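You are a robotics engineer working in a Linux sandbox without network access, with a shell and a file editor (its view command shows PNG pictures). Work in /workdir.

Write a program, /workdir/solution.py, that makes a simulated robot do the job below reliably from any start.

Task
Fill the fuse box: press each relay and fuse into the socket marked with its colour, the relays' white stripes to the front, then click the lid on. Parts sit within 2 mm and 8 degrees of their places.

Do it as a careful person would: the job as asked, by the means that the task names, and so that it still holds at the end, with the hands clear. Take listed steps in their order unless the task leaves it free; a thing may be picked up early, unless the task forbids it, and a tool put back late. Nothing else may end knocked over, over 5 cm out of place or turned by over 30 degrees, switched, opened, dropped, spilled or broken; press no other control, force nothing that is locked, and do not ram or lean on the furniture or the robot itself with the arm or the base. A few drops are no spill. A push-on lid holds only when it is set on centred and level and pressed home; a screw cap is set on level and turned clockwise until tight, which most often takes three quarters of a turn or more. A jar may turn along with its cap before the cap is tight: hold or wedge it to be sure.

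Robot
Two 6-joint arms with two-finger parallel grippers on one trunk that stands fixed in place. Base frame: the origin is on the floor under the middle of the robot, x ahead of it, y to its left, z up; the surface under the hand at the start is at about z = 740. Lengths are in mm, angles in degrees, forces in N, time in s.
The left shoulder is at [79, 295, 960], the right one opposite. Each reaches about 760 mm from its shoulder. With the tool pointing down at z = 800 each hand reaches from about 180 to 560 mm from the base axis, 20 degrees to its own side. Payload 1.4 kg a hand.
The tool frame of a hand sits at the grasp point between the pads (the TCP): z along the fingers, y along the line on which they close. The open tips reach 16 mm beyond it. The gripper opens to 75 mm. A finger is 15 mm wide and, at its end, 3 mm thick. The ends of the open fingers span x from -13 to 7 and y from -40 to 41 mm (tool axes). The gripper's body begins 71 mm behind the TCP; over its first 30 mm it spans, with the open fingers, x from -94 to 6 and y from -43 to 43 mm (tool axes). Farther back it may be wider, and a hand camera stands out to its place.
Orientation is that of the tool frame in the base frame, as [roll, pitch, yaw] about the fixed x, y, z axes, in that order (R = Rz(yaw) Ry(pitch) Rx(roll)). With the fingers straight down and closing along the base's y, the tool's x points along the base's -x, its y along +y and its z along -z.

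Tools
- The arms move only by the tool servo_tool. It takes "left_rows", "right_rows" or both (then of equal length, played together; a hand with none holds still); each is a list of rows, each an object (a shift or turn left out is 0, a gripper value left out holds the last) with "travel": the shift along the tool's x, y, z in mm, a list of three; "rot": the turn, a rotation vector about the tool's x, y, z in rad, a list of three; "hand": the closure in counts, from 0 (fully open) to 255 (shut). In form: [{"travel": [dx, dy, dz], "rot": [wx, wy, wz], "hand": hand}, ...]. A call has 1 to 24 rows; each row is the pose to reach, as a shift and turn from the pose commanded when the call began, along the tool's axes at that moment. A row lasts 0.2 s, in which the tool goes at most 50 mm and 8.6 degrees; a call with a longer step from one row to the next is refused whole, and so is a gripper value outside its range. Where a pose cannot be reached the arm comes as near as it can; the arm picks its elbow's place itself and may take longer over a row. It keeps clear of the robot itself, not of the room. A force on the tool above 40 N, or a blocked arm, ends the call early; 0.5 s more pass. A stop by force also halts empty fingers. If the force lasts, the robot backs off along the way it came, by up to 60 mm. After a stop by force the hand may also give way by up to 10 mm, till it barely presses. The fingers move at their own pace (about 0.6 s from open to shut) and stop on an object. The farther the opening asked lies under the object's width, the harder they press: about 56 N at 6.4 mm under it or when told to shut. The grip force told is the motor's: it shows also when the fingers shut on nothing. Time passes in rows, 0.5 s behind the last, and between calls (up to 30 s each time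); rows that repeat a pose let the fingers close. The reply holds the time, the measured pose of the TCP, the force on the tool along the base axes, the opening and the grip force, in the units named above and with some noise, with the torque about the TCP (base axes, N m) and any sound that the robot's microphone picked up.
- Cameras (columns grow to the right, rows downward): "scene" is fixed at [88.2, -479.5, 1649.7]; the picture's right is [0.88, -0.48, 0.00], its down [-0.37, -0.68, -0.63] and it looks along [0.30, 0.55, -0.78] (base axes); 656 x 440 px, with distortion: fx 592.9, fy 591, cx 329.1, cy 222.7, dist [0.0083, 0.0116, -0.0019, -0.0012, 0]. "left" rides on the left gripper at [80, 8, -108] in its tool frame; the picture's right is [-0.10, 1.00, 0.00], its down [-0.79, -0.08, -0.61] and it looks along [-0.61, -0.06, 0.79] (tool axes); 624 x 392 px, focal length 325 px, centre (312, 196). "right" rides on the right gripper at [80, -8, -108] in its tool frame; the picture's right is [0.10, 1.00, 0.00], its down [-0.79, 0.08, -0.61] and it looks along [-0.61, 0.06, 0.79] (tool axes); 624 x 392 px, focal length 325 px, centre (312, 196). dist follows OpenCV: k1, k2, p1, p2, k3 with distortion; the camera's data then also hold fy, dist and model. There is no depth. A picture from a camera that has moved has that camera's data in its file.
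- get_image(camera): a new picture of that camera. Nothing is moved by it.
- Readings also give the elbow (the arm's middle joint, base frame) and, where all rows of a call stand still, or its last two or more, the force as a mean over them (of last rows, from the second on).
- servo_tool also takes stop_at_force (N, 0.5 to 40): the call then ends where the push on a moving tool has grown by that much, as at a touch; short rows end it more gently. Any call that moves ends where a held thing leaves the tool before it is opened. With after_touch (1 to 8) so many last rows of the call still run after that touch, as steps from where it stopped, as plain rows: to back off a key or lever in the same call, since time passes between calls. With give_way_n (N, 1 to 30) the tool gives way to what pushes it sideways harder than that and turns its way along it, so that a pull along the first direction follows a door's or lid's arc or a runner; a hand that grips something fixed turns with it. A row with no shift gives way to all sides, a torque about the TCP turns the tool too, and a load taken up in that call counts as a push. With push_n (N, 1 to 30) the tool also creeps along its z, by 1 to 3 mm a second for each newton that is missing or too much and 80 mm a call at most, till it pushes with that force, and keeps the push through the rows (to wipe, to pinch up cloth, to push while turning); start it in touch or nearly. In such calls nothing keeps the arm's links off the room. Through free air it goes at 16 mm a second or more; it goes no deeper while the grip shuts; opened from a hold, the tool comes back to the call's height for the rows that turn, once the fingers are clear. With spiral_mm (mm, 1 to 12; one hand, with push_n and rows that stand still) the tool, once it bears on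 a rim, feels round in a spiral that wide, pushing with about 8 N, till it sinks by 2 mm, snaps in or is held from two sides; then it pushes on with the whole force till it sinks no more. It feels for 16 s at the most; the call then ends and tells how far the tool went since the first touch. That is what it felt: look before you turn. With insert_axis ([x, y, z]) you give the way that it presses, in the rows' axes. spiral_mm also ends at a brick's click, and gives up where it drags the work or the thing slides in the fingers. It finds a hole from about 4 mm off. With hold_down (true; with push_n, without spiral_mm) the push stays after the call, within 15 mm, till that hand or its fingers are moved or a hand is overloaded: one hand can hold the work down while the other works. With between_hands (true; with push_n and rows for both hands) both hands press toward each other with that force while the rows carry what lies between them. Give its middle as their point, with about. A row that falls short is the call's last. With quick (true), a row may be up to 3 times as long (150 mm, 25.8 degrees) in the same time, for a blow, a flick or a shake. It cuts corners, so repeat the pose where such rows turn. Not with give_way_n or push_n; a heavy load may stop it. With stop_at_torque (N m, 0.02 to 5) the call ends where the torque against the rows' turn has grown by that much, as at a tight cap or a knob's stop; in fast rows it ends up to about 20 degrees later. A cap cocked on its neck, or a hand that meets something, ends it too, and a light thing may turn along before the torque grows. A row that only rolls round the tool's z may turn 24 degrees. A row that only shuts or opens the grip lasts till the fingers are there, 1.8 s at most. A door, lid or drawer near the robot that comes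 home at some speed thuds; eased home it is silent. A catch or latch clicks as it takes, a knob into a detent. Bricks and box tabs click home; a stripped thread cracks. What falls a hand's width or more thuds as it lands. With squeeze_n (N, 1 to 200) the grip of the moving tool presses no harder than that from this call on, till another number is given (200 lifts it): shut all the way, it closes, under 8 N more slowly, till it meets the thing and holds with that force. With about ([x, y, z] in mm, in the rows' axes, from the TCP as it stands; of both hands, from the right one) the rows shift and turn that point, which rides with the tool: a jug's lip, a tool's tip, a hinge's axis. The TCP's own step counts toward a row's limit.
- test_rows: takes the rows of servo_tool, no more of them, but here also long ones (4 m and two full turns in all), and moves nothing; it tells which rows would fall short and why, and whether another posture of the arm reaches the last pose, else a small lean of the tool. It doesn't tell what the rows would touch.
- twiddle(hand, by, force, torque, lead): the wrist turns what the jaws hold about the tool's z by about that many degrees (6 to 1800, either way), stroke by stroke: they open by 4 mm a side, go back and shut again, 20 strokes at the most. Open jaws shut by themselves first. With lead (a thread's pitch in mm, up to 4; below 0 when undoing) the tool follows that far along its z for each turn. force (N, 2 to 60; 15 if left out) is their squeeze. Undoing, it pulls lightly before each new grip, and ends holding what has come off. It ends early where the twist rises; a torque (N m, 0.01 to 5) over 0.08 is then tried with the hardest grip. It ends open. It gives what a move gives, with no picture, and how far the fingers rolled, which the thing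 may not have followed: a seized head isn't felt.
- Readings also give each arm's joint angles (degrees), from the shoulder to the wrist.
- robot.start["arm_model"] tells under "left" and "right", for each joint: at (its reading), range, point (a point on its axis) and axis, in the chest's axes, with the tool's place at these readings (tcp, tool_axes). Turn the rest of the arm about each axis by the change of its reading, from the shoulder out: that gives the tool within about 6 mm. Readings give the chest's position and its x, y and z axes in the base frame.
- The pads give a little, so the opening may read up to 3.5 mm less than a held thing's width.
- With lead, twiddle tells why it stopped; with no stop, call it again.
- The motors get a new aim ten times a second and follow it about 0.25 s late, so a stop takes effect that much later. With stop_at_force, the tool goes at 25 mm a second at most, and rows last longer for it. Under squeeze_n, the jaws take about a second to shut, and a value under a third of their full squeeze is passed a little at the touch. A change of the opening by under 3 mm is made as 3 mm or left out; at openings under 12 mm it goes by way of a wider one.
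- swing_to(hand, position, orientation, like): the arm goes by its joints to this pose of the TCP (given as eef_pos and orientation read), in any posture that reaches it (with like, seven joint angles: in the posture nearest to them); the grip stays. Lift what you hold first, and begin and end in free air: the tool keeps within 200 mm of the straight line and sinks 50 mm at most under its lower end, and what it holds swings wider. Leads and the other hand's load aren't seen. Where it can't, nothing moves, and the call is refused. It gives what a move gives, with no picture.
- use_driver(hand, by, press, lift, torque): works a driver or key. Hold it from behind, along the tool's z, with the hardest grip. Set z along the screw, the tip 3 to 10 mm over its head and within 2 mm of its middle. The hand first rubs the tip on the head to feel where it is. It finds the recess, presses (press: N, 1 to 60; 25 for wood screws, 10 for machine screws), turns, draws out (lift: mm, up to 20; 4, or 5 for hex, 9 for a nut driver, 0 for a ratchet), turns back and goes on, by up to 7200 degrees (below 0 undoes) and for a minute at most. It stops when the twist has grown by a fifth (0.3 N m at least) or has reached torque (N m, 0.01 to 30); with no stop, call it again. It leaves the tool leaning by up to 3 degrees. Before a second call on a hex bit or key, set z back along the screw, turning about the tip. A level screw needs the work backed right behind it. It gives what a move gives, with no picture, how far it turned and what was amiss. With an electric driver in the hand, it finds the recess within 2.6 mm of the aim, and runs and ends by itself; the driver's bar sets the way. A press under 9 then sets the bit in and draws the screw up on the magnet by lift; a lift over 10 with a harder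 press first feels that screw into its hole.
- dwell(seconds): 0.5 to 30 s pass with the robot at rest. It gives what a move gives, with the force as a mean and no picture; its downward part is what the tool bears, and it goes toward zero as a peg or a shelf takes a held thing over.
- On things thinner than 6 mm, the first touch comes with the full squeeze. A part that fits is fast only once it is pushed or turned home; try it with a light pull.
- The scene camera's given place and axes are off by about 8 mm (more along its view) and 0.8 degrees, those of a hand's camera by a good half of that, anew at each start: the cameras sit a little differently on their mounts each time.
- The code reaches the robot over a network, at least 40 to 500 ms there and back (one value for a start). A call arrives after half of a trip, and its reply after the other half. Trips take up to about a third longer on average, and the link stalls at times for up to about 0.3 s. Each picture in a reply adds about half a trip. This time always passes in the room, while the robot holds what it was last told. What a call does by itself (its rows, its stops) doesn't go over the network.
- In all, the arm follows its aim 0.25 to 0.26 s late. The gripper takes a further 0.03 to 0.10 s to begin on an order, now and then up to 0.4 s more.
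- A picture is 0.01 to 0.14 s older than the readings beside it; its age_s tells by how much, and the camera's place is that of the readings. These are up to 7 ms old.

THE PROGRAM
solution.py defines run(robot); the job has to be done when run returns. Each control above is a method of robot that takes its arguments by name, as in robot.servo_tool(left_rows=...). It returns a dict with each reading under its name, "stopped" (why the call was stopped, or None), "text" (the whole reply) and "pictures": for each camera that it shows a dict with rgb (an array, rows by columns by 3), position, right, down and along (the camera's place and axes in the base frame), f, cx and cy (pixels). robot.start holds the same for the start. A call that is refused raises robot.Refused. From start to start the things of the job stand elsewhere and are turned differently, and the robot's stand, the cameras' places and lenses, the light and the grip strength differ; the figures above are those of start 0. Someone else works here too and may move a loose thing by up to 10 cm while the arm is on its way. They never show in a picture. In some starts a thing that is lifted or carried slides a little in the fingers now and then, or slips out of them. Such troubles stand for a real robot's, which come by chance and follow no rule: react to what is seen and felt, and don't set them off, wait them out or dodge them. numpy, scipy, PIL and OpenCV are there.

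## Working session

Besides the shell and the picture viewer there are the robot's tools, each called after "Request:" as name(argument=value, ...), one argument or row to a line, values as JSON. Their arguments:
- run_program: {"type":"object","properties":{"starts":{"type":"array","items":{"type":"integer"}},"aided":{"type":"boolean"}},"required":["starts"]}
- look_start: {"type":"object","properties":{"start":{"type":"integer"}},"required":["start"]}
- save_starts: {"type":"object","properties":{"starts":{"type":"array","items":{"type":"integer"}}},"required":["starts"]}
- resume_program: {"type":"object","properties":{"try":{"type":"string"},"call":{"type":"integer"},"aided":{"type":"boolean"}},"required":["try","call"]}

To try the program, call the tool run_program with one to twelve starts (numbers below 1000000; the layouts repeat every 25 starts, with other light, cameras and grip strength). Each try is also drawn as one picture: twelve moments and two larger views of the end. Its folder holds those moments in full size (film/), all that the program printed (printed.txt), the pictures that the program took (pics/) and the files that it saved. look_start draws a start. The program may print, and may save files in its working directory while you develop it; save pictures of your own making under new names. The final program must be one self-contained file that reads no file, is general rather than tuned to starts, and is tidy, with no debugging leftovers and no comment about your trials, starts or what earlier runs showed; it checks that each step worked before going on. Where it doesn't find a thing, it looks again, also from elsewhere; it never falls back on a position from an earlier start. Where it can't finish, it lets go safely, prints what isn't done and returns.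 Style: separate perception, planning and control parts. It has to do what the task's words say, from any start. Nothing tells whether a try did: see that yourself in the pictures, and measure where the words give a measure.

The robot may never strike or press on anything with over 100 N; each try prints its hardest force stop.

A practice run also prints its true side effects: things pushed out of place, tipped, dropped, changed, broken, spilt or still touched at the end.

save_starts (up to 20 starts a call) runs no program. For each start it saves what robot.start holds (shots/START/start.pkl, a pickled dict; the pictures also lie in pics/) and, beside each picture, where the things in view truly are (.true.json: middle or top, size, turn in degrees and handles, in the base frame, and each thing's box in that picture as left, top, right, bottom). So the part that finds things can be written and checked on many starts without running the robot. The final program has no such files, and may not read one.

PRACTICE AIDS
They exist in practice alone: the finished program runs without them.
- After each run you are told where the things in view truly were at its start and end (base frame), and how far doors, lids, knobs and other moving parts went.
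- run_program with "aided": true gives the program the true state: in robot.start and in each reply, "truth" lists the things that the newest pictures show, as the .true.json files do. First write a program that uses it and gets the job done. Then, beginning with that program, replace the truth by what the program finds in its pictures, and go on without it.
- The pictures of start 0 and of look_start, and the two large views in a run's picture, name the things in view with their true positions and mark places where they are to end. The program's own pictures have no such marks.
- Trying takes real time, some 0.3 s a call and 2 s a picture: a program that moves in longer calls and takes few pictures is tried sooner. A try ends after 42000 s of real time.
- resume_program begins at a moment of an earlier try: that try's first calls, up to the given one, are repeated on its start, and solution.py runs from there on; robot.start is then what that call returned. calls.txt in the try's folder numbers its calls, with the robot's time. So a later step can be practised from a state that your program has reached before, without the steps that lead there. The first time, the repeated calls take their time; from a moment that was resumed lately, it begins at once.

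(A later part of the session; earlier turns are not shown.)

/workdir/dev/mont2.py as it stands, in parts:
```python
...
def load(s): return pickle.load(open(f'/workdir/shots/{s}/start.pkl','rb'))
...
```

View /workdir/view/left0.png

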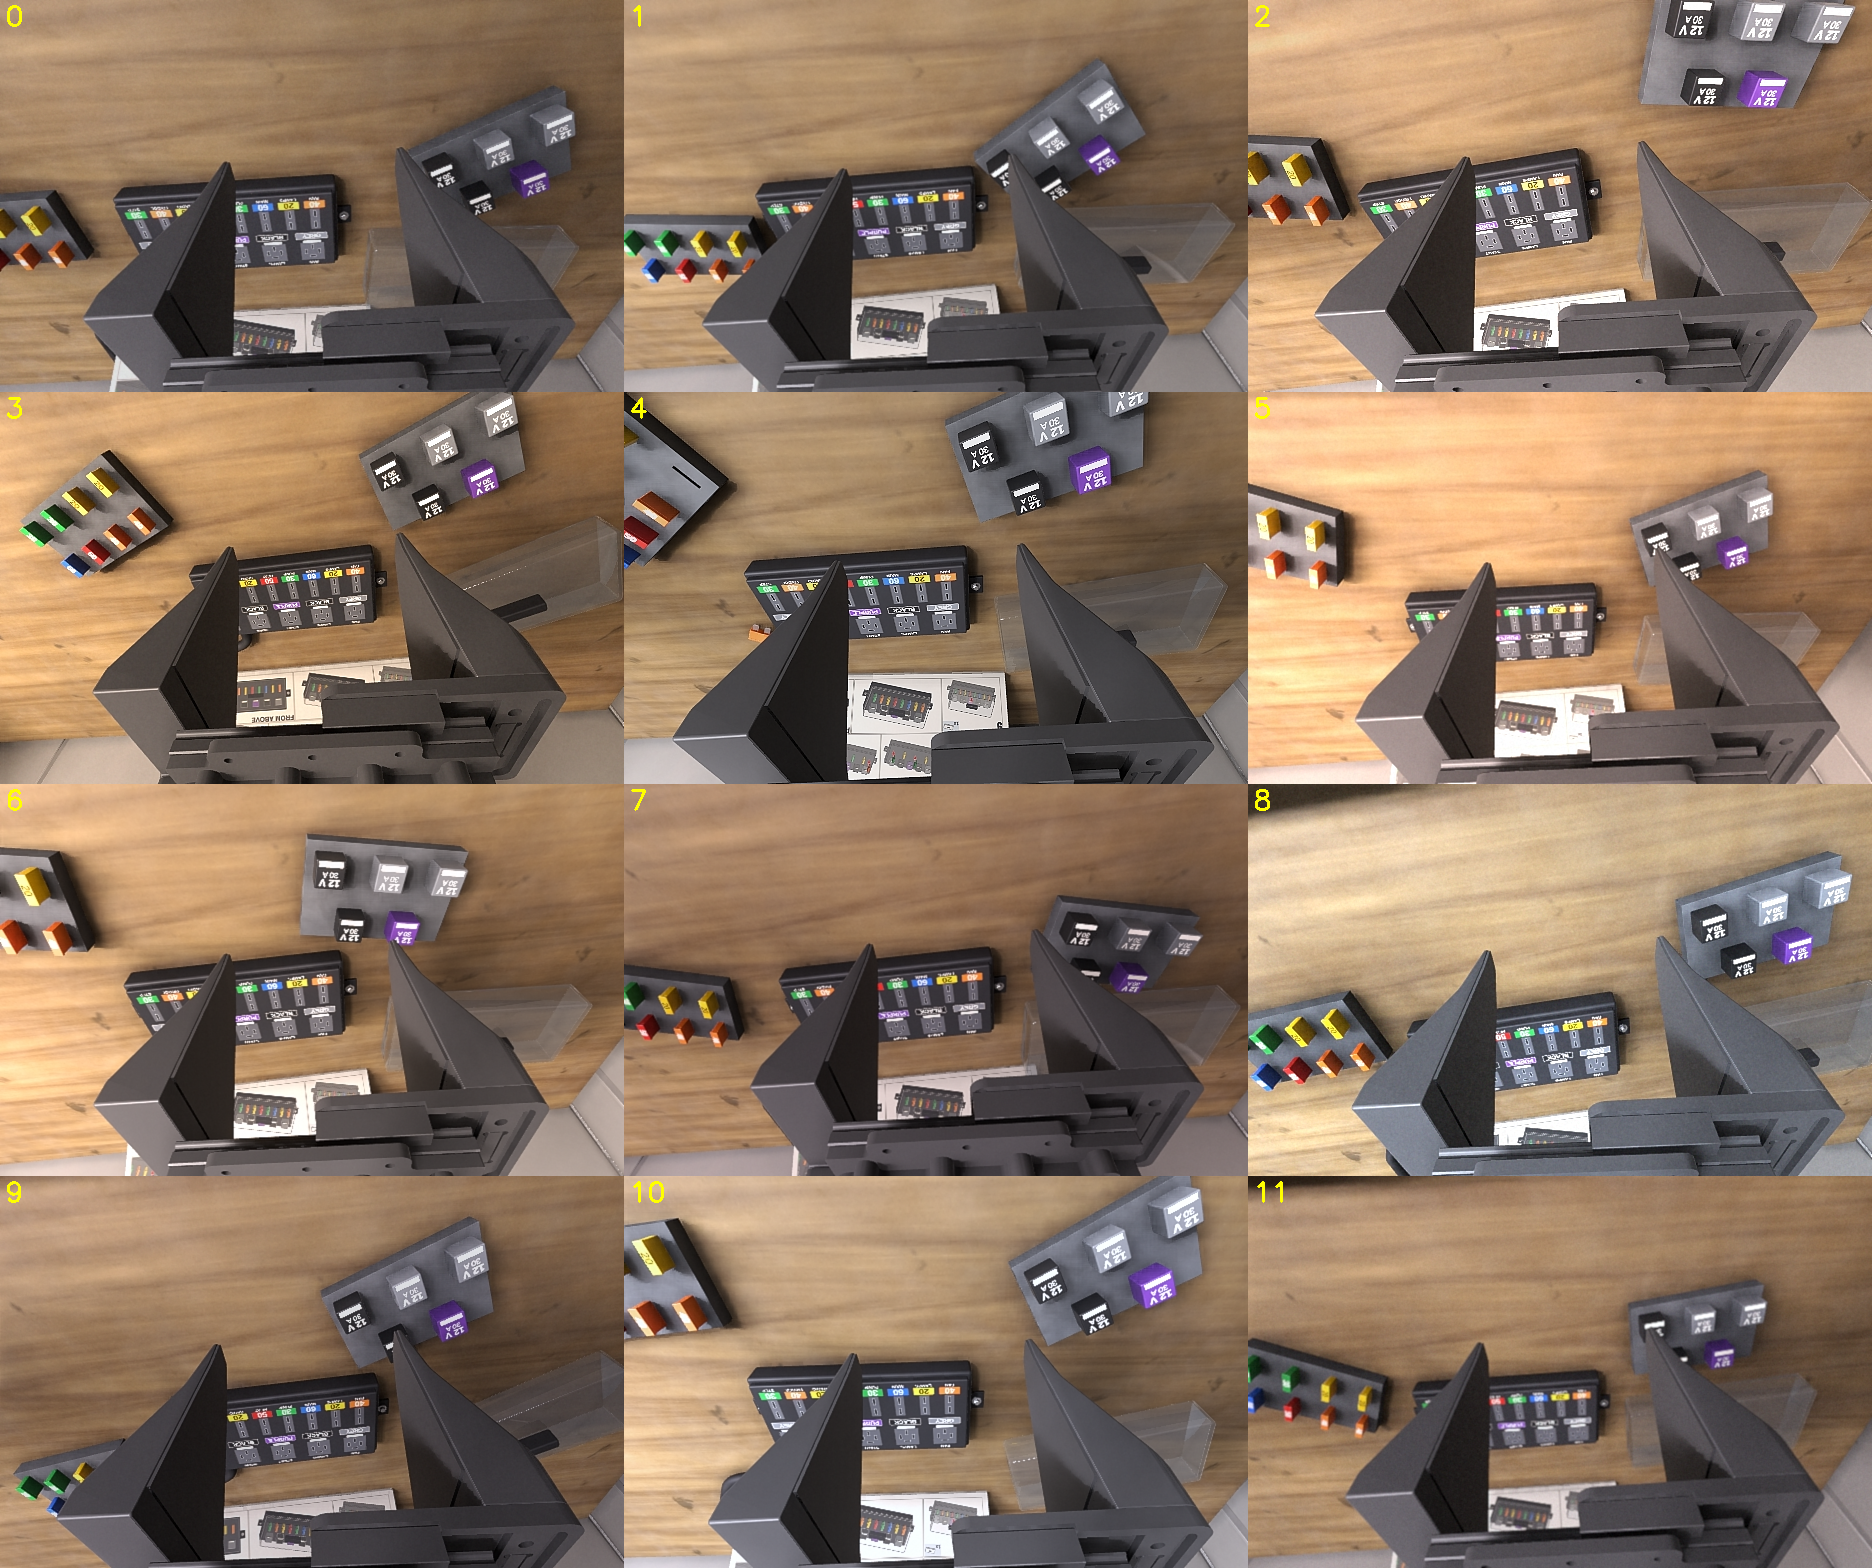

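View /workdir/view/b.png

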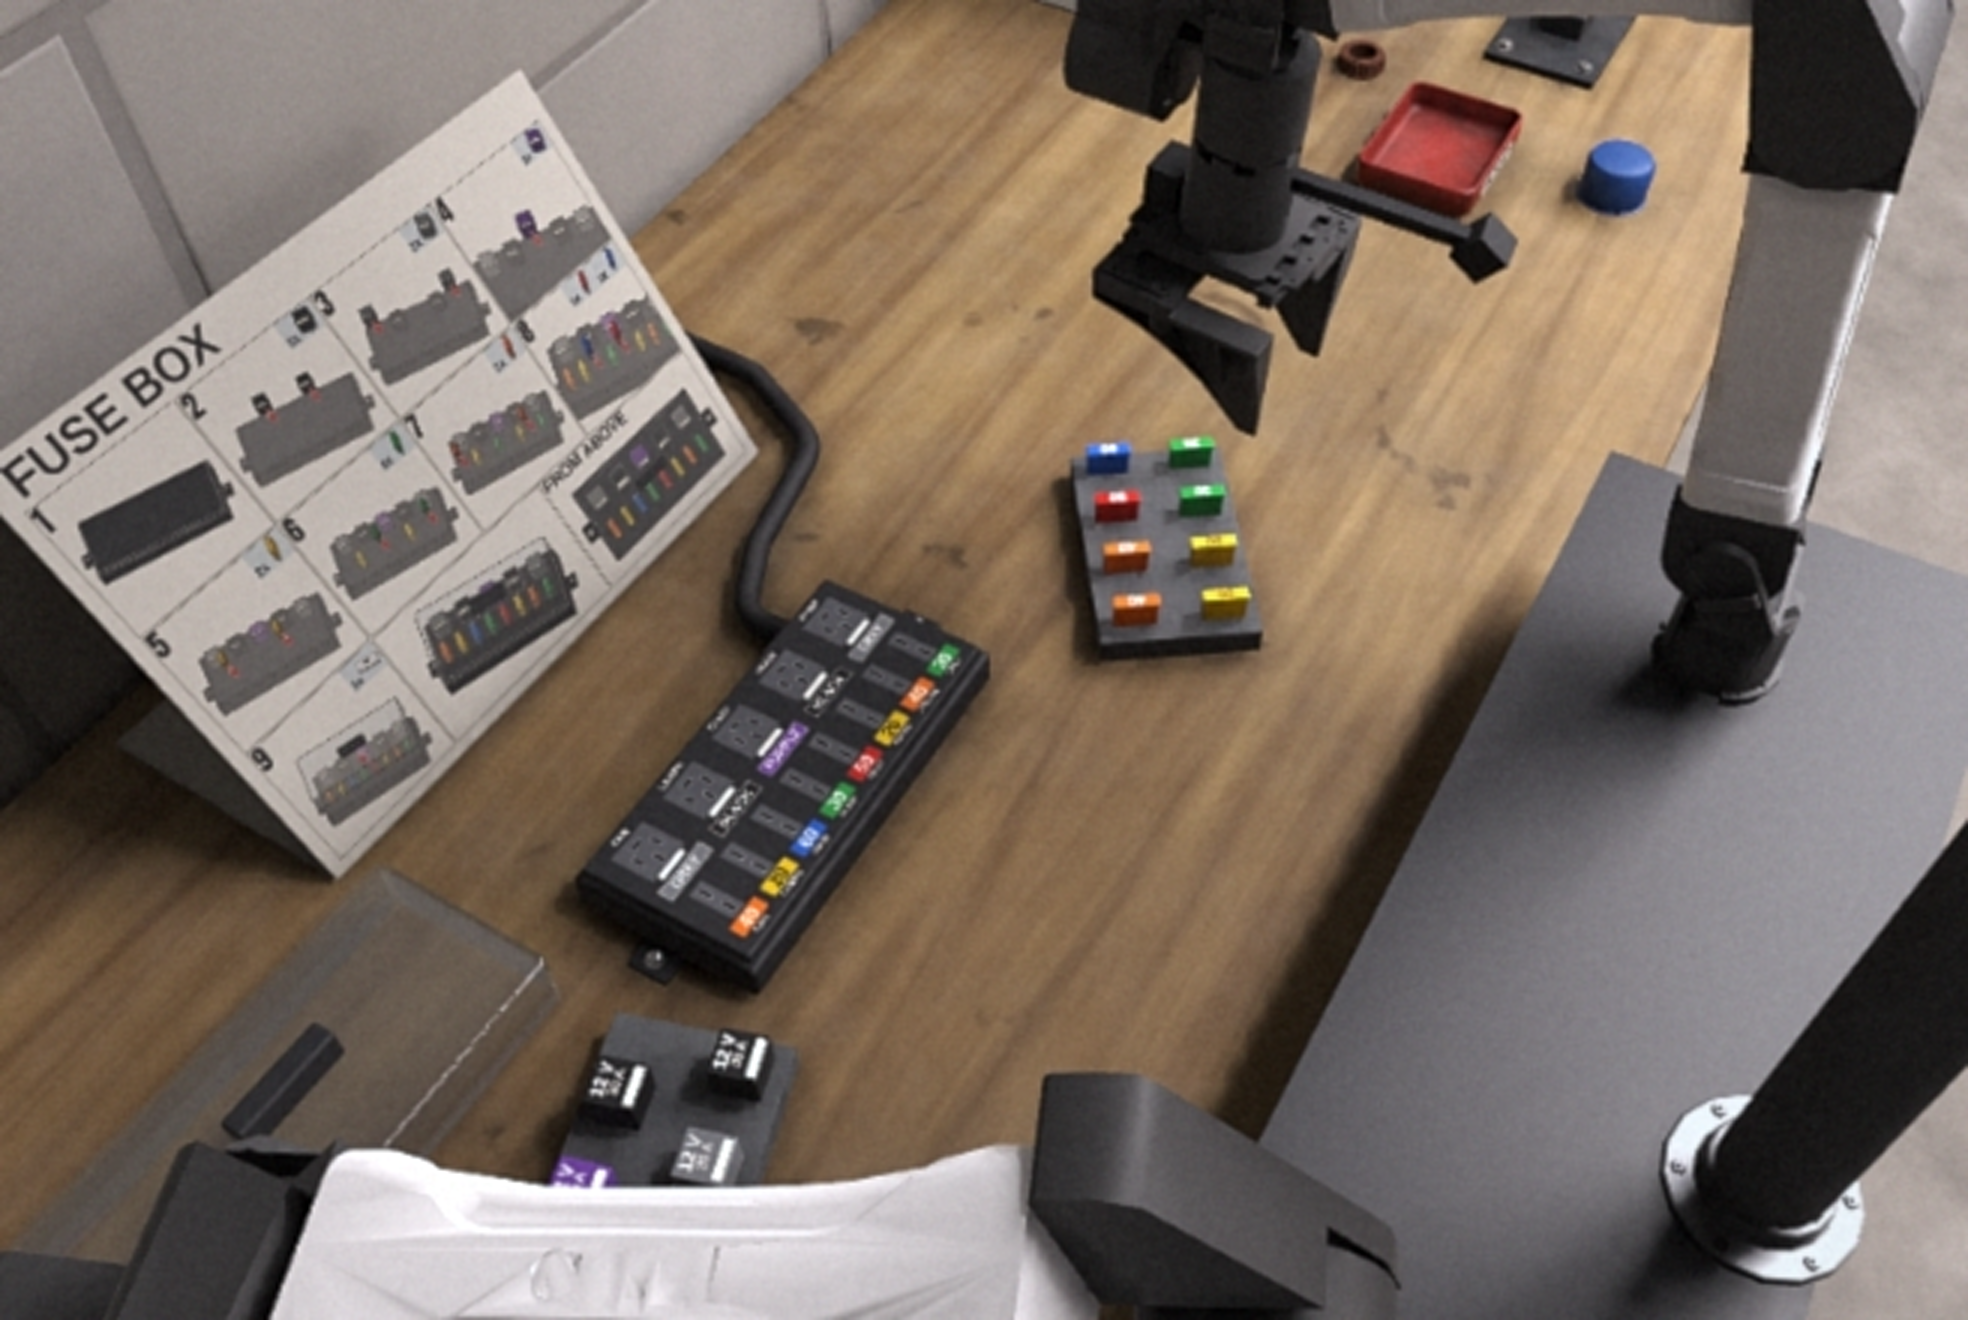

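```bash
cd /workdir; cat > dev/head.py <<'E'
import numpy as np, cv2, pickle, os, sys, time
from scipy.spatial.transform import Rotation as Rot
LOG=[]
def Rm(rpy): return Rot.from_euler('xyz',rpy,degrees=True).as_matrix()
DOWN=np.diag([-1.,1,-1])
def yawR(y,pitch=0): return Rot.from_euler('z',y,degrees=True).as_matrix()@Rot.from_euler('y',pitch,degrees=True).as_matrix()@DOWN
class Arm:
    def __init__(s,robot,side):
        s.robot=robot; s.side=side; s.upd(robot.start); s.cp=s.p.copy(); s.cR=s.R.copy()
    def upd(s,r):
        s.r=r; s.p=np.array(r[s.side+'_eef_pos']); s.R=Rm(r[s.side+'_orientation']); s.q=np.array(r[s.side+'_joint angles']); s.f=np.array(r[s.side+'_ft_force'])
    def rows(s,poses,hand=None,tag='',**kw):
        rows=[]
        for p,R in poses:
            row={'travel':[float(x) for x in s.cR.T@(p-s.cp)],'rot':[float(x) for x in Rot.from_matrix(s.cR.T@R).as_rotvec()]}
            if hand is not None: row['hand']=int(hand)
            rows.append(row)
        r=s.robot.servo_tool(**{s.side+'_rows':rows},**kw)
        s.cp,s.cR=np.array(poses[-1][0],float),poses[-1][1].copy()
        s.upd(r)
        LOG.append(dict(kind='move',tag=tag,side=s.side,cp=s.cp.copy(),cR=s.cR.copy(),r=r))
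        return r
    def go(s,p,R=None,step=30,hand=None,hold=0,**kw):
        p=np.array(p,float); R=s.cR if R is None else R
        rv=Rot.from_matrix(s.cR.T@R).as_rotvec()
        n=int(max(1,np.ceil(np.linalg.norm(p-s.cp)/step),np.ceil(np.degrees(np.linalg.norm(rv))/7)))
        poses=[(s.cp+(p-s.cp)*(i+1)/n, s.cR@Rot.from_rotvec(rv*(i+1)/n).as_matrix()) for i in range(n)]
        poses+= [poses[-1]]*hold
        while poses:
            r=s.rows(poses[:24],hand=hand,**kw); poses=poses[24:]
        return r
    def pic(s,tag='',cam=None):
        r=s.robot.get_image(camera=cam or s.side)
        LOG.append(dict(kind='pic',tag=tag,side=s.side,cp=s.cp.copy(),cR=s.cR.copy(),r=r,last=s.r))
        return r
    def show(s,t=''):
        print(t,'t=%.1f'%s.r['time_s'],'cmd',s.cp.round(1),'err',(s.p-s.cp).round(1),'rot',np.degrees(Rot.from_matrix(s.R@s.cR.T).as_rotvec()).round(2),'F',s.f,'q',s.q,s.r['stopped'])
def save(): pickle.dump(LOG,open('log.pkl','wb'))
E
cat > dev/e1.py <<'E'
def run(robot):
    print(os.getcwd(), os.listdir('.'), sys.version, os.path.exists('/workdir/dev'), [a for a in dir(robot) if not a.startswith('__')])
    L=Arm(robot,'left'); R=Arm(robot,'right')
    t=time.time()
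    r=L.go([450,130,950],yawR(0)); print(time.time()-t); print(r['text']); print(r.keys(), r['pictures'].keys()); L.show()
    t=time.time(); r=L.pic('a'); print(time.time()-t); print(r['text']); print(r.keys())
    for p,y,pi in [([500,130,880],0,0),([450,130,850],0,0),([450,130,850],0,25),([500,130,830],0,25),([490,190,820],0,25),([490,70,820],0,25),([540,130,810],0,0),([540,180,800],0,0),([540,80,800],0,0)]:
        L.go(p,yawR(y,pi),hold=2); L.show(); L.pic('box')
    L.go([540,80,830],hand=255,hold=4); L.show(); L.pic('closed'); L.pic('s','scene')
    save()
E
cat dev/head.py dev/e1.py > solution.py
```

```text
(no output)
```

Request:
run_program(
  starts=[0],
  aided=true,
)

```text
start 0: the program ran to its end; ended at 26 s after 23 calls; force stops 0; side effects: none; picture: runs/004_start0/film.png
truly, at the start (base frame, mm): grey relay middle [420.0, 422.0, 767.0], turned -66.0 degrees; black relay middle [444.0, 369.0, 767.0], turned -66.0 degrees; purple relay middle [461.0, 472.0, 767.0], turned -66.0 degrees; black relay middle [485.0, 419.0, 767.0], turned -66.0 degrees; grey relay middle [397.0, 475.0, 767.0], turned -66.0 degrees; orange fuse middle [537.0, -113.0, 765.0], turned -89.0 degrees; yellow fuse middle [479.0, -114.0, 765.0], turned -89.0 degrees; blue fuse middle [538.0, -251.0, 765.0], turned -89.0 degrees; green fuse middle [480.0, -206.0, 765.0], turned -89.0 degrees; red fuse middle [538.0, -205.0, 765.0], turned -89.0 degrees; yellow fuse middle [479.0, -160.0, 765.0], turned -89.0 degrees; orange fuse middle [537.0, -159.0, 765.0], turned -89.0 degrees; green fuse middle [480.0, -252.0, 765.0], turned -89.0 degrees; fuse box lid middle [620.0, 428.0, 773.0], turned -93.0 degrees; relay holder middle [447.0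, 434.0, 750.0], turned -66.0 degrees; scrap tray middle [405.0, -670.0, 754.0], turned -90.0 degrees
truly, at the end (base frame, mm): grey relay middle [420.0, 422.0, 767.0], turned -66.0 degrees; black relay middle [444.0, 369.0, 767.0], turned -66.0 degrees; purple relay middle [461.0, 472.0, 767.0], turned -66.0 degrees; black relay middle [485.0, 419.0, 767.0], turned -66.0 degrees; grey relay middle [397.0, 475.0, 767.0], turned -66.0 degrees; orange fuse middle [537.0, -113.0, 765.0], turned -89.0 degrees; yellow fuse middle [479.0, -114.0, 765.0], turned -89.0 degrees; blue fuse middle [538.0, -251.0, 765.0], turned -89.0 degrees; green fuse middle [480.0, -206.0, 765.0], turned -89.0 degrees; red fuse middle [538.0, -205.0, 765.0], turned -89.0 degrees; yellow fuse middle [479.0, -160.0, 765.0], turned -89.0 degrees; orange fuse middle [537.0, -159.0, 765.0], turned -89.0 degrees; green fuse middle [480.0, -252.0, 765.0], turned -89.0 degrees; fuse box lid middle [620.0, 428.0, 773.0], turned -93.0 degrees; fuse holder middle [508.0, -182.0, 750.0], turned -89.0 degrees; leaflet middle [811.0, 94.0, 873.0], turned -90.0 degrees
7, -0.3, 179.7]
right_ft_force: [0.0, 0.6, 0.0]
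right_wrist_torque: [-0.01, -0.01, 0.03]
right_finger_gap: 75.0
right_grip_force: 0.0
right_joint angles: [-26.8, 5.6, 0.0, 101.5, 73.0, 90.4, -26.5]
right_elbow: [101.0, -321.1, 1223.0]
left joints allow a turn about the tool's z of: [0.0, -100.0]
chest position: [-0.1, -0.0, 960.0]
chest axes: [[1.0, 0.0, 0.0], [0.0, 1.0, 0.0], [0.0, 0.0, 1.0]]
dict_keys(['stopped', 'text', 'time_s', 'left_eef_pos', 'left_orientation', 'left_ft_force', 'left_wrist_torque', 'left_finger_gap', 'left_grip_force', 'left_joint angles', 'left_elbow', 'right_eef_pos', 'right_orientation', 'right_ft_force', 'right_wrist_torque', 'right_finger_gap', 'right_grip_force', 'right_joint angles', 'right_elbow', "left joints allow a turn about the tool's z of", 'chest position', 'chest axes', 'truth', 'pictures']) dict_keys([])
 t=2.0 cmd [450. 130. 950.] err [14.4 -4.8 -4.2] rot [-1.6  -4.1   0.04] F [-8.6  3.5 -3.5] q [21.3 48.   0.  44.  83.7 90.  21.3] None
0.8702712059020996
taken
dict_keys(['stopped', 'text', 'taken', 'truth', 'pictures'])
 t=4.2 cmd [500. 130. 880.] err [ 26.3 -11.4   5.8] rot [-2.96 -8.51  0.28] F [-10.4   4.8  -3.9] q [19.6 63.6  0.  28.2 79.2 90.1 19.8] None
 t=6.4 cmd [450. 130. 850.] err [-9.3  0.1  4. ] rot [ 0.2  0.4 -0.2] F [ 7.4 -3.5 -0.3] q [21.8 46.5  0.  68.2 65.7 90.1 21.7] None
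 t=8.5 cmd [450. 130. 850.] err [10.5 -6.7 -1.9] rot [ -1.67 -17.3    0.28] F [-10.    2.6  -1.9] q [20.2 62.2  0.  42.1 82.3 85.7 19.9] None
 t=10.2 cmd [500. 130. 830.] err [-34.2  -8.1  17.5] rot [ -1.96 -18.19   0.35] F [-10.8   4.2  -2.8] q [20.2 62.9  0.  40.7 82.1 85.8 19.9] None
 t=12.6 cmd [490. 190. 820.] err [-54.3  -1.5  21.7] rot [ -0.24 -12.1    0.5 ] F [ 7.3 -1.5 -2. ] q [13.6 55.1  0.  58.9 78.4 86.7 13.7] None
 t=14.9 cmd [490.  70. 820.] err [-28.4   6.9  12.2] rot [ -2.91 -19.18   0.18] F [-10.9   4.7  -2.3] q [25.  67.   0.  35.9 81.2 84.9 24.3] None
 t=17.6 cmd [540. 130. 810.] err [-55.1  16.1  32.4] rot [ -0.38 -12.6    0.16] F [ 5.8 -2.9 -0.5] q [19.5 42.9  0.  76.3 48.9 93.8 19.2] None
 t=19.9 cmd [540. 180. 800.] err [-50.7  17.8  30.9] rot [  0.22 -12.7    0.22] F [ 3.8 -1.5 -0.5] q [13.3 41.3  0.  81.8 44.7 93.1 13.2] None
 t=22.5 cmd [540.  80. 800.] err [-49.   15.7  35. ] rot [ -0.9 -13.1  -0.1] F [-5.7  2.8 -0.2] q [24.8 48.7  0.  67.5 51.5 94.7 24.2] None
 t=25.0 cmd [540.  80. 830.] err [-55.2  17.9  31.8] rot [ -0.5  -12.8   -0.06] F [ 2.8 -1.7 -1. ] q [25.  46.1  0.  66.  56.  95.  24.4] None
```

```bash
cd /workdir; ls runs/004_start0 runs/004_start0/pics | head -60; head -c 3500 runs/004_start0/printed.txt; cat runs/004_start0/calls.txt | cut -c1-200; python3 - <<'E'
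import pickle
L=pickle.load(open('runs/004_start0/log.pkl','rb'))
for e in L:
    if e['kind']=='move':
        print([l for l in e['r']['text'].split('\n') if not l.startswith(('left_','right_','chest','time_s'))])
print(L[1]['r']['pictures']['left'].keys(), L[1]['r']['taken'])
E
```

```text
runs/004_start0:
calls.txt
film
film.png
log.pkl
pics
printed.txt
solution.py

runs/004_start0/pics:
000_left.json
000_left.png
000_right.json
000_right.png
000_scene.json
000_scene.png
002_left.json
002_left.png
004_left.json
004_left.png
007_left.json
007_left.png
009_left.json
009_left.png
011_left.json
011_left.png
014_left.json
014_left.png
016_left.json
016_left.png
018_left.json
018_left.png
021_left.json
021_left.png
023_left.json
023_left.png
026_left.json
026_left.png
027_scene.json
027_scene.png
/workdir/runs/004_start0 ['.link', 'solution.py', 'printed.txt', 'pics'] 3.13.15 (main, Aug  5 2026, 12:25:43) [GCC 15.3.0] True ['Refused', '_answer', '_n', 'start']
1.352949619293213
time_s: 2.0
left_eef_pos: [464.4, 125.2, 945.8]
left_orientation: [-178.4, 4.1, -179.9]
left_ft_force: [-8.6, 3.5, -3.5]
left_wrist_torque: [-0.15, -0.51, 0.01]
left_finger_gap: 75.0
left_grip_force: 0.2
left_joint angles: [21.3, 48.0, 0.0, 44.0, 83.7, 90.0, 21.3]
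left_elbow: [261.1, 222.0, 1137.1]
right_eef_pos: [280.5, -434.9, 967.8]
right_orientation: [-179.7, -0.3, 179.7]
right_ft_force: [0.0, 0.6, 0.0]
right_wrist_torque: [-0.01, -0.01, 0.03]
right_finger_gap: 75.0
right_grip_force: 0.0
right_joint angles: [-26.8, 5.6, 0.0, 101.5, 73.0, 90.4, -26.5]
right_elbow: [101.0, -321.1, 1223.0]
left joints allow a turn about the tool's z of: [0.0, -100.0]
chest position: [-0.1, -0.0, 960.0]
chest axes: [[1.0, 0.0, 0.0], [0.0, 1.0, 0.0], [0.0, 0.0, 1.0]]
dict_keys(['stopped', 'text', 'time_s', 'left_eef_pos', 'left_orientation', 'left_ft_force', 'left_wrist_torque', 'left_finger_gap', 'left_grip_force', 'left_joint angles', 'left_elbow', 'right_eef_pos', 'right_orientation', 'right_ft_force', 'right_wrist_torque', 'right_finger_gap', 'right_grip_force', 'right_joint angles', 'right_elbow', "left joints allow a turn about the tool's z of", 'chest position', 'chest axes', 'truth', 'pictures']) dict_keys([])
 t=2.0 cmd [450. 130. 950.] err [14.4 -4.8 -4.2] rot [-1.6  -4.1   0.04] F [-8.6  3.5 -3.5] q [21.3 48.   0.  44.  83.7 90.  21.3] None
0.8702712059020996
taken
dict_keys(['stopped', 'text', 'taken', 'truth', 'pictures'])
 t=4.2 cmd [500. 130. 880.] err [ 26.3 -11.4   5.8] rot [-2.96 -8.51  0.28] F [-10.4   4.8  -3.9] q [19.6 63.6  0.  28.2 79.2 90.1 19.8] None
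 t=6.4 cmd [450. 130. 850.] err [-9.3  0.1  4. ] rot [ 0.2  0.4 -0.2] F [ 7.4 -3.5 -0.3] q [21.8 46.5  0.  68.2 65.7 90.1 21.7] None
 t=8.5 cmd [450. 130. 850.] err [10.5 -6.7 -1.9] rot [ -1.67 -17.3    0.28] F [-10.    2.6  -1.9] q [20.2 62.2  0.  42.1 82.3 85.7 19.9] None
 t=10.2 cmd [500. 130. 830.] err [-34.2  -8.1  17.5] rot [ -1.96 -18.19   0.35] F [-10.8   4.2  -2.8] q [20.2 62.9  0.  40.7 82.1 85.8 19.9] None
 t=12.6 cmd [490. 190. 820.] err [-54.3  -1.5  21.7] rot [ -0.24 -12.1    0.5 ] F [ 7.3 -1.5 -2. ] q [13.6 55.1  0.  58.9 78.4 86.7 13.7] None
 t=14.9 cmd [490.  70. 820.] err [-28.4   6.9  12.2] rot [ -2.91 -19.18   0.18] F [-10.9   4.7  -2.3] q [25.  67.   0.  35.9 81.2 84.9 24.3] None
 t=17.6 cmd [540. 130. 810.] err [-55.1  16.1  32.4] rot [ -0.38 -12.6    0.16] F [ 5.8 -2.9 -0.5] q [19.5 42.9  0.  76.3 48.9 93.8 19.2] None
 t=19.9 cmd [540. 180. 800.] err [-50.7  17.8  30.9] rot [  0.22 -12.7    0.22] F [ 3.8 -1.5 -0.5] q [13.3 41.3  0.  81.8 44.7 93.1 13.2] None
 t=22.5 cmd [540.  80. 800.] err [-49.   15.7  35. ] rot [ -0.9 -13.1  -0.1] F [-5.7  2.8 -0.2] q [24.8 48.7  0.  67.5 51.5 94.7 24.2] None
 t=25.0 cmd [540.  80. 830.] err [-55.2  17.9  31.8] rot [ -0.5  -12.8   -0.06] F [ 2.8 -1.7 -1. ] q [25.  46.1  0.  66.  56.  95.  24.4] None
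1 2.0 s servo_tool
2 2.4 s get_image
3 4.2 s servo_tool
4 4.5 s get_image
5 6.4 s servo_tool
6 6.8 s get_image
7 8.5 s servo_tool
8 8.9 s get_image
9 10.2 s servo_tool
10 10.5 s get_image
11 12.6 s servo_tool
12 13.0 s get_image
13 14.9 s servo_tool
14 15.3 s get_image
15 17.6 s servo_tool
16 17.9 s get_image
17 19.9 s servo_tool
18 20.2 s get_image
19 22.5 s servo_tool
20 22.9 s get_image
21 25.0 s servo_tool
22 25.4 s get_image
23 25.9 s get_image
["left joints allow a turn about the tool's z of: [0.0, -100.0]"]
['left hand out of reach, approached as far as the arm can: row 3 (row 3: joint 4 at its end (1 is at the shoulder); short by 10.0 mm and 0.0 degrees)', "left joints allow a turn about the tool's z of: [140.0, -100.0]"]
["left joints allow a turn about the tool's z of: [140.0, -90.0]"]
['left hand out of reach, approached as far as the arm can: row 3 (row 3: joint 4 at its end (1 is at the shoulder); short by 1.0 mm and 6.0 degrees)', "left joints allow a turn about the tool's z of: [140.0, -100.0]"]
['left hand out of reach, approached as far as the arm can: row 1 (row 1: joint 4 at its end (1 is at the shoulder); short by 24.0 mm and 0.0 degrees)', "left joints allow a turn about the tool's z of: [140.0, -100.0]"]
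["left joints allow a turn about the tool's z of: [130.0, -100.0]"]
['left hand out of reach, approached as far as the arm can: row 4 (row 4: joint 4 at its end (1 is at the shoulder); short by 17.0 mm and 0.0 degrees)', "left joints allow a turn about the tool's z of: [10.0, -90.0]"]
["left joints allow a turn about the tool's z of: [140.0, -100.0]"]
["left joints allow a turn about the tool's z of: [130.0, -100.0]"]
["left joints allow a turn about the tool's z of: [150.0, -90.0]"]
["left joints allow a turn about the tool's z of: [150.0, -90.0]"]
dict_keys(['position', 'right', 'down', 'along', 'f', 'cx', 'cy', 'age_s', 'rgb']) 
```

```bash
cd /workdir; cat > dev/mm.py <<'E'
import sys, cv2, numpy as np, os
# usage: mm.py out cols scale files...
out,cols,sc=sys.argv[1],int(sys.argv[2]),float(sys.argv[3]); fs=sys.argv[4:]
ims=[]
for f in fs:
    im=cv2.imread(f); im=cv2.resize(im,(int(624*sc),int(392*sc)),interpolation=cv2.INTER_CUBIC if sc>1 else cv2.INTER_AREA)
    cv2.putText(im,os.path.basename(f)[:-4],(5,18),0,0.6,(0,255,255),2); ims.append(im)
while len(ims)%cols: ims.append(np.zeros_like(ims[0]))
cv2.imwrite(out,np.vstack([np.hstack(ims[i:i+cols]) for i in range(0,len(ims),cols)]))
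E
cd runs/004_start0/pics; python3 /workdir/dev/mm.py /workdir/view/a.png 3 1 002_left.png 004_left.png 007_left.png 009_left.png 014_left.png 018_left.png 021_left.png 026_left.png 027_scene.png
```

```text
(no output)
```

View /workdir/view/a.png

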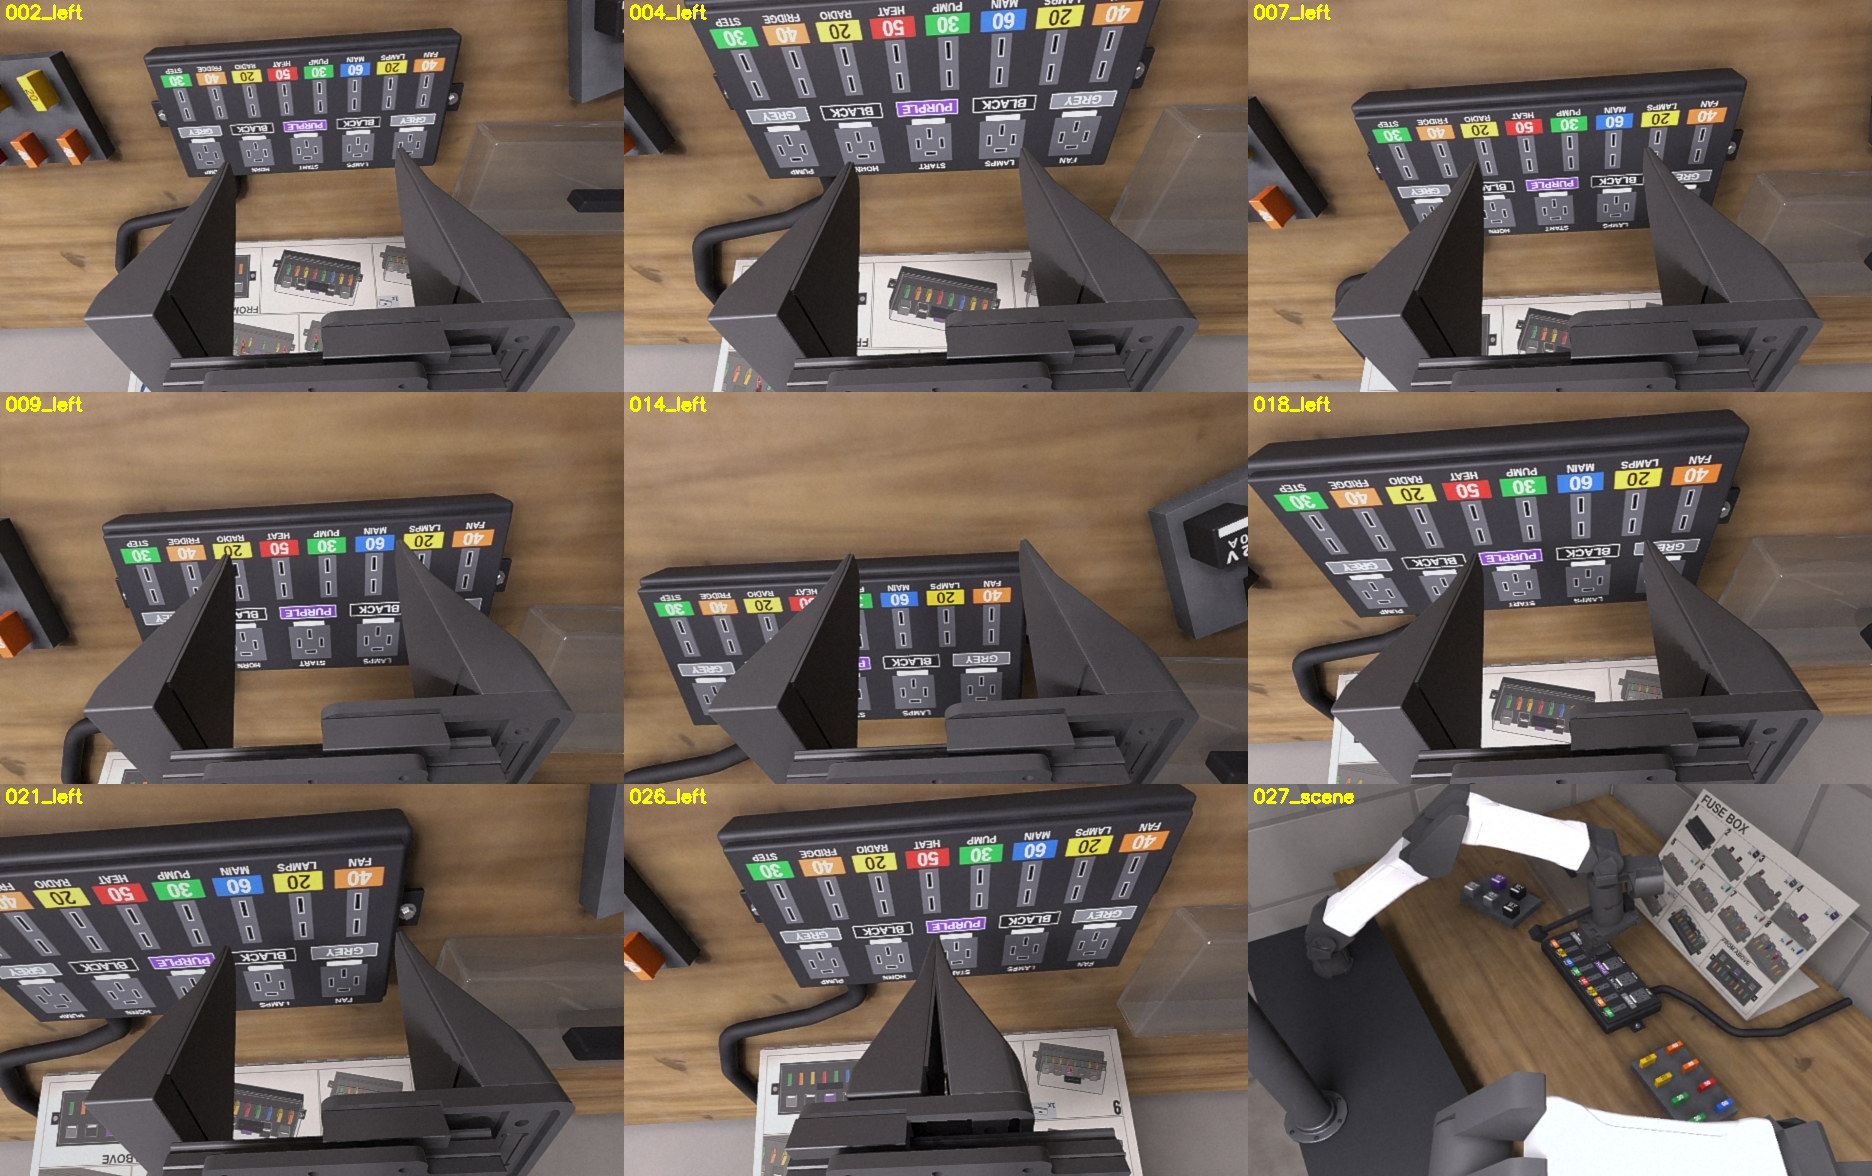

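```bash
cd /workdir; cat > dev/kin.py <<'E'
import numpy as np
from scipy.spatial.transform import Rotation as Rot
J=[0,1,3,4,5,6]
class Kin:
    def __init__(s,start,side):
        m=start['arm_model'][side]
        C=np.array(start['chest axes']).T; c=np.array(start['chest position'])
        C=np.eye(3); 
        s.at=np.array(m['at'])[J]; s.lim=np.array(m['range'])[J]
        s.pt=np.array(m['point'])[J]@C.T+c; ax=np.array(m['axis'])[J]@C.T; s.ax=ax/np.linalg.norm(ax,axis=1)[:,None]
        s.p0=C@np.array(m['tcp'])+c; s.R0=Rot.from_matrix(C@np.array(m['tool_axes']).T).as_matrix()
    def fk(s,q,jac=False):
        R=np.eye(3); t=np.zeros(3); A=[];P=[]
        for i in range(6):
            A.append(R@s.ax[i]); P.append(R@s.pt[i]+t)
            Ri=Rot.from_rotvec(s.ax[i]*np.radians(q[i]-s.at[i])).as_matrix()
            t=R@(s.pt[i]-Ri@s.pt[i])+t; R=R@Ri
        p=R@s.p0+t; Rt=R@s.R0
        if not jac: return p,Rt
        Jm=np.array([np.r_[np.cross(a,p-x),a] for a,x in zip(A,P)]).T
        return p,Rt,Jm
    def ik(s,p,R,q0=None,clip=False):
        q=np.array(s.at if q0 is None else q0,float)
        for _ in range(60):
            pp,RR,Jm=s.fk(q,True)
            e=np.r_[p-pp,Rot.from_matrix(R@RR.T).as_rotvec()]
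            W=np.array([1,1,1,200,200,200.])
            if np.linalg.norm(e*W)<1e-3: break
            A=Jm*W[:,None]
            d=np.degrees(np.linalg.solve(A.T@A+1e-0*np.eye(6),A.T@(e*W)))
            d*=min(1,15/np.abs(d).max()); q+=d
            if clip: q=np.clip(q,s.lim[:,0],s.lim[:,1])
        return q,np.linalg.norm(e*W)
E
cat > dev/t1.py <<'E'
import sys; sys.path.insert(0,'/workdir/dev')
from head import *; from kin import *
np.set_printoptions(suppress=True,precision=2,linewidth=200)
st=pickle.load(open('/workdir/shots/0/start.pkl','rb')); K=Kin(st,'left')
L=pickle.load(open('/workdir/runs/004_start0/log.pkl','rb'))
for e in L:
    if e['kind']=='move':
        r=e['r']; q=np.array(r['left_joint angles'])[J]; p,R=K.fk(q)
        qc,_=K.ik(e['cp'],e['cR'],q)
        print(p-r['left_eef_pos'],np.degrees(Rot.from_matrix(R@Rm(r['left_orientation']).T).as_rotvec()),q,qc-q,r['left_wrist_torque'])
print(K.fk(np.array([0,0,90,0,90,0.])))
for pit in [0,-10,-20,-30]:
  for z in [785,850]:
    print('pitch',pit,'z',z)
    for y in [0,100,200,300,400]:
        row=[]
        for x in [300,400,450,500,550,600,650]:
            q,e=K.ik(np.array([x,y,z]),yawR(0,pit)); row.append('%5.0f/%3.0f'%(q[3],q[2]) if e<1 else '     x   ')
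        print(y,*row)
for s in range(0,25,3):
    st=pickle.load(open(f'/workdir/shots/{s}/start.pkl','rb'))
    for side in ['left','right']:
        K=Kin(st,side); p,R=K.fk(np.array([0,20,90,70,90,0.])); print(s,side,p,np.degrees(Rot.from_matrix(R@DOWN.T).as_rotvec()))
E
python3 dev/t1.py
```

```text
[-0.09 -0.06 -0.38] [ 0.03  0.1  -0.05] [21.3 48.  44.  83.7 90.  21.3] [ 0.08  1.56 -3.33  6.07  0.    0.09] [-0.15, -0.51, 0.01]
[-0.33 -0.12  0.08] [ 0.02  0.   -0.07] [19.6 63.6 28.2 79.2 90.1 19.8] [-0.25  2.1  -1.56  8.43 -0.1  -0.45] [-0.37, -1.03, 0.03]
[ 0.09  0.31 -0.13] [ 0.04 -0.06  0.1 ] [21.8 46.5 68.2 65.7 90.1 21.7] [-0.42  2.05 -2.83  0.38 -0.1  -0.31] [0.01, 0.03, -0.01]
[ 0.29 -0.03  0.33] [-0.09 -0.03  0.04] [20.2 62.2 42.1 82.3 85.7 19.9] [ -1.44  19.11 -30.    28.02  -3.52  -2.77] [-0.2, -0.64, 0.03]
[-0.08 -0.14  0.05] [-0.01 -0.01 -0.01] [20.2 62.9 40.7 82.1 85.8 19.9] [ -3.    21.66 -30.    26.1   -2.92  -4.16] [-0.22, -0.6, -0.01]
[ 0.14 -0.03 -0.11] [ 0.07 -0.08  0.01] [13.6 55.1 58.9 78.4 86.7 13.7] [ -2.13  35.68 -60.    34.81  -1.6   -3.06] [-0.03, 0.05, 0.03]
[-0.28 -0.33  0.24] [-0.06  0.04 -0.06] [25.  67.  35.9 81.2 84.9 24.3] [ -1.91  20.9  -30.    27.42  -4.3   -3.07] [-0.36, -0.88, -0.02]
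[-0.18 -0.2  -0.39] [ 0.01  0.12 -0.06] [19.5 42.9 76.3 48.9 93.8 19.2] [ -1.53  36.21 -60.    35.63  -3.8   -1.23] [-0.01, 0.06, 0.03]
[-0.23 -0.36 -0.26] [-0.02  0.12  0.  ] [13.3 41.3 81.8 44.7 93.1 13.2] [ -0.41  35.96 -60.    36.23  -3.1   -0.3 ] [0.05, 0.04, -0.01]
[-0.07  0.29  0.74] [ 0.05 -0.03  0.01] [24.8 48.7 67.5 51.5 94.7 24.2] [ -2.03  36.02 -60.    36.2   -4.7   -1.43] [-0.08, -0.01, -0.02]
[-0.16  0.    0.41] [ 0.05 -0.08 -0.02] [25.  46.1 66.  56.  95.  24.4] [ -2.23  36.31 -60.    35.5   -4.99  -1.62] [-0.02, -0.02, 0.0]
(array([ 565.15,  299.96, 1240.03]), array([[-0.,  0.,  1.],
       [-0.,  1., -0.],
       [-1., -0., -0.]]))
pitch 0 z 785
0    45/ 93    60/ 62    76/ 29      x         x         x         x   
100    36/113    48/ 86    57/ 67    73/ 34      x         x         x   
200    31/126    43/ 98    51/ 81    62/ 58      x         x         x   
300    30/130    41/102    49/ 85    59/ 63      x         x         x   
400    31/126    43/ 98    51/ 81    62/ 58      x         x         x   
pitch 0 z 850
0    57/ 87    71/ 54      x         x         x         x         x   
100    50/108    60/ 80    69/ 59      x         x         x         x   
200    46/120    55/ 93    62/ 75    73/ 49      x         x         x   
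300    45/124    53/ 97    60/ 79    70/ 56      x         x         x   
400    46/120    55/ 93    62/ 75    73/ 49      x         x         x   
pitch -10 z 785
0    35/102    45/ 77    54/ 58      x         x         x         x   
100    26/122    35/ 98    41/ 83    51/ 63    71/ 20      x         x   
200    20/136    28/111    35/ 96    43/ 78    55/ 53      x         x   
300    18/140    26/115    33/100    41/ 82    51/ 59      x         x   
400    20/136    28/111    35/ 96    43/ 78    55/ 53      x         x   
pitch -10 z 850
0    48/ 96    57/ 70    66/ 49      x         x         x         x   
100    40/116    47/ 93    53/ 77    62/ 55      x         x         x   
200    36/129    42/105    47/ 90    54/ 71    67/ 43      x         x   
300    35/134    40/109    45/ 94    52/ 76    63/ 50      x         x   
400    36/129    42/105    47/ 90    54/ 71    67/ 43      x         x   
pitch -20 z 785
0    26/110    32/ 89    38/ 75    47/ 55      x         x         x   
100    15/131    21/110    26/ 96    33/ 80    42/ 59      x         x   
200     7/145    14/122    19/109    25/ 93    34/ 75    47/ 48      x   
300     5/150    11/126    17/113    23/ 97    31/ 79    43/ 55      x   
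400     7/145    14/122    19/109    25/ 93    34/ 75    47/ 48      x   
pitch -20 z 850
0    39/104    44/ 83    49/ 68    59/ 45      x         x         x   
100    31/125    34/104    38/ 91    44/ 74    54/ 51      x         x   
200    26/138    28/116    32/103    37/ 88    45/ 68    60/ 36      x   
300    25/143    26/120    30/107    35/ 92    43/ 73    55/ 45      x   
400    26/138    28/116    32/103    37/ 88    45/ 68    60/ 36      x   
pitch -30 z 785
0    17/117    19/100    23/ 88    29/ 73    38/ 52      x         x   
100     4/139     7/120    10/108    16/ 95    23/ 78    33/ 56      x   
200    -6/154    -2/133     3/120     8/107    15/ 91    24/ 72    39/ 42
300   -10/160    -5/137    -0/125     6/111    13/ 95    21/ 76    34/ 50
400    -6/154    -2/133     3/120     8/107    15/ 91    24/ 72    39/ 42
pitch -30 z 850
0    30/111    31/ 95    34/ 83    40/ 67    50/ 43      x         x   
100    21/133    21/115    23/103    27/ 90    34/ 72    45/ 47      x   
200    16/147    14/127    17/115    21/102    27/ 86    35/ 66    53/ 29
300    15/152    12/132    14/119    18/106    24/ 90    32/ 71    47/ 40
400    16/147    14/127    17/115    21/102    27/ 86    35/ 66    53/ 29
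0 left [377.   299.98 940.4 ] [-0.  0. -0.]
0 right [ 376.86 -299.94  940.3 ] [-0.    0.01  0.  ]
3 left [376.91 299.89 940.36] [ 0.   -0.01  0.01]
3 right [ 376.8  -300.06  940.37] [-0. -0. -0.]
6 left [376.97 299.97 940.45] [-0.    0.    0.01]
6 right [ 377.01 -299.95  940.46] [ 0.   -0.01 -0.  ]
9 left [376.86 300.34 940.45] [ 0.   -0.01  0.01]
9 right [ 376.89 -299.62  940.39] [ 0.    0.01 -0.  ]
12 left [376.95 299.97 940.19] [-0.    0.01  0.  ]
12 right [ 376.91 -299.98  940.23] [0.   0.01 0.  ]
15 left [377.2  300.04 940.28] [0. 0. 0.]
15 right [ 377.19 -299.9   940.27] [-0.    0.01 -0.  ]
18 left [377.03 299.92 940.41] [-0.01  0.01  0.01]
18 right [ 377.08 -300.05  940.5 ] [-0. -0. -0.]
21 left [377.28 300.08 940.34] [ 0.   -0.01  0.  ]
21 right [ 377.26 -300.02  940.28] [-0. -0.  0.]
24 left [377.06 300.01 940.31] [-0.  0.  0.]
24 right [ 377.04 -300.    940.36] [-0.01  0.   -0.  ]
```

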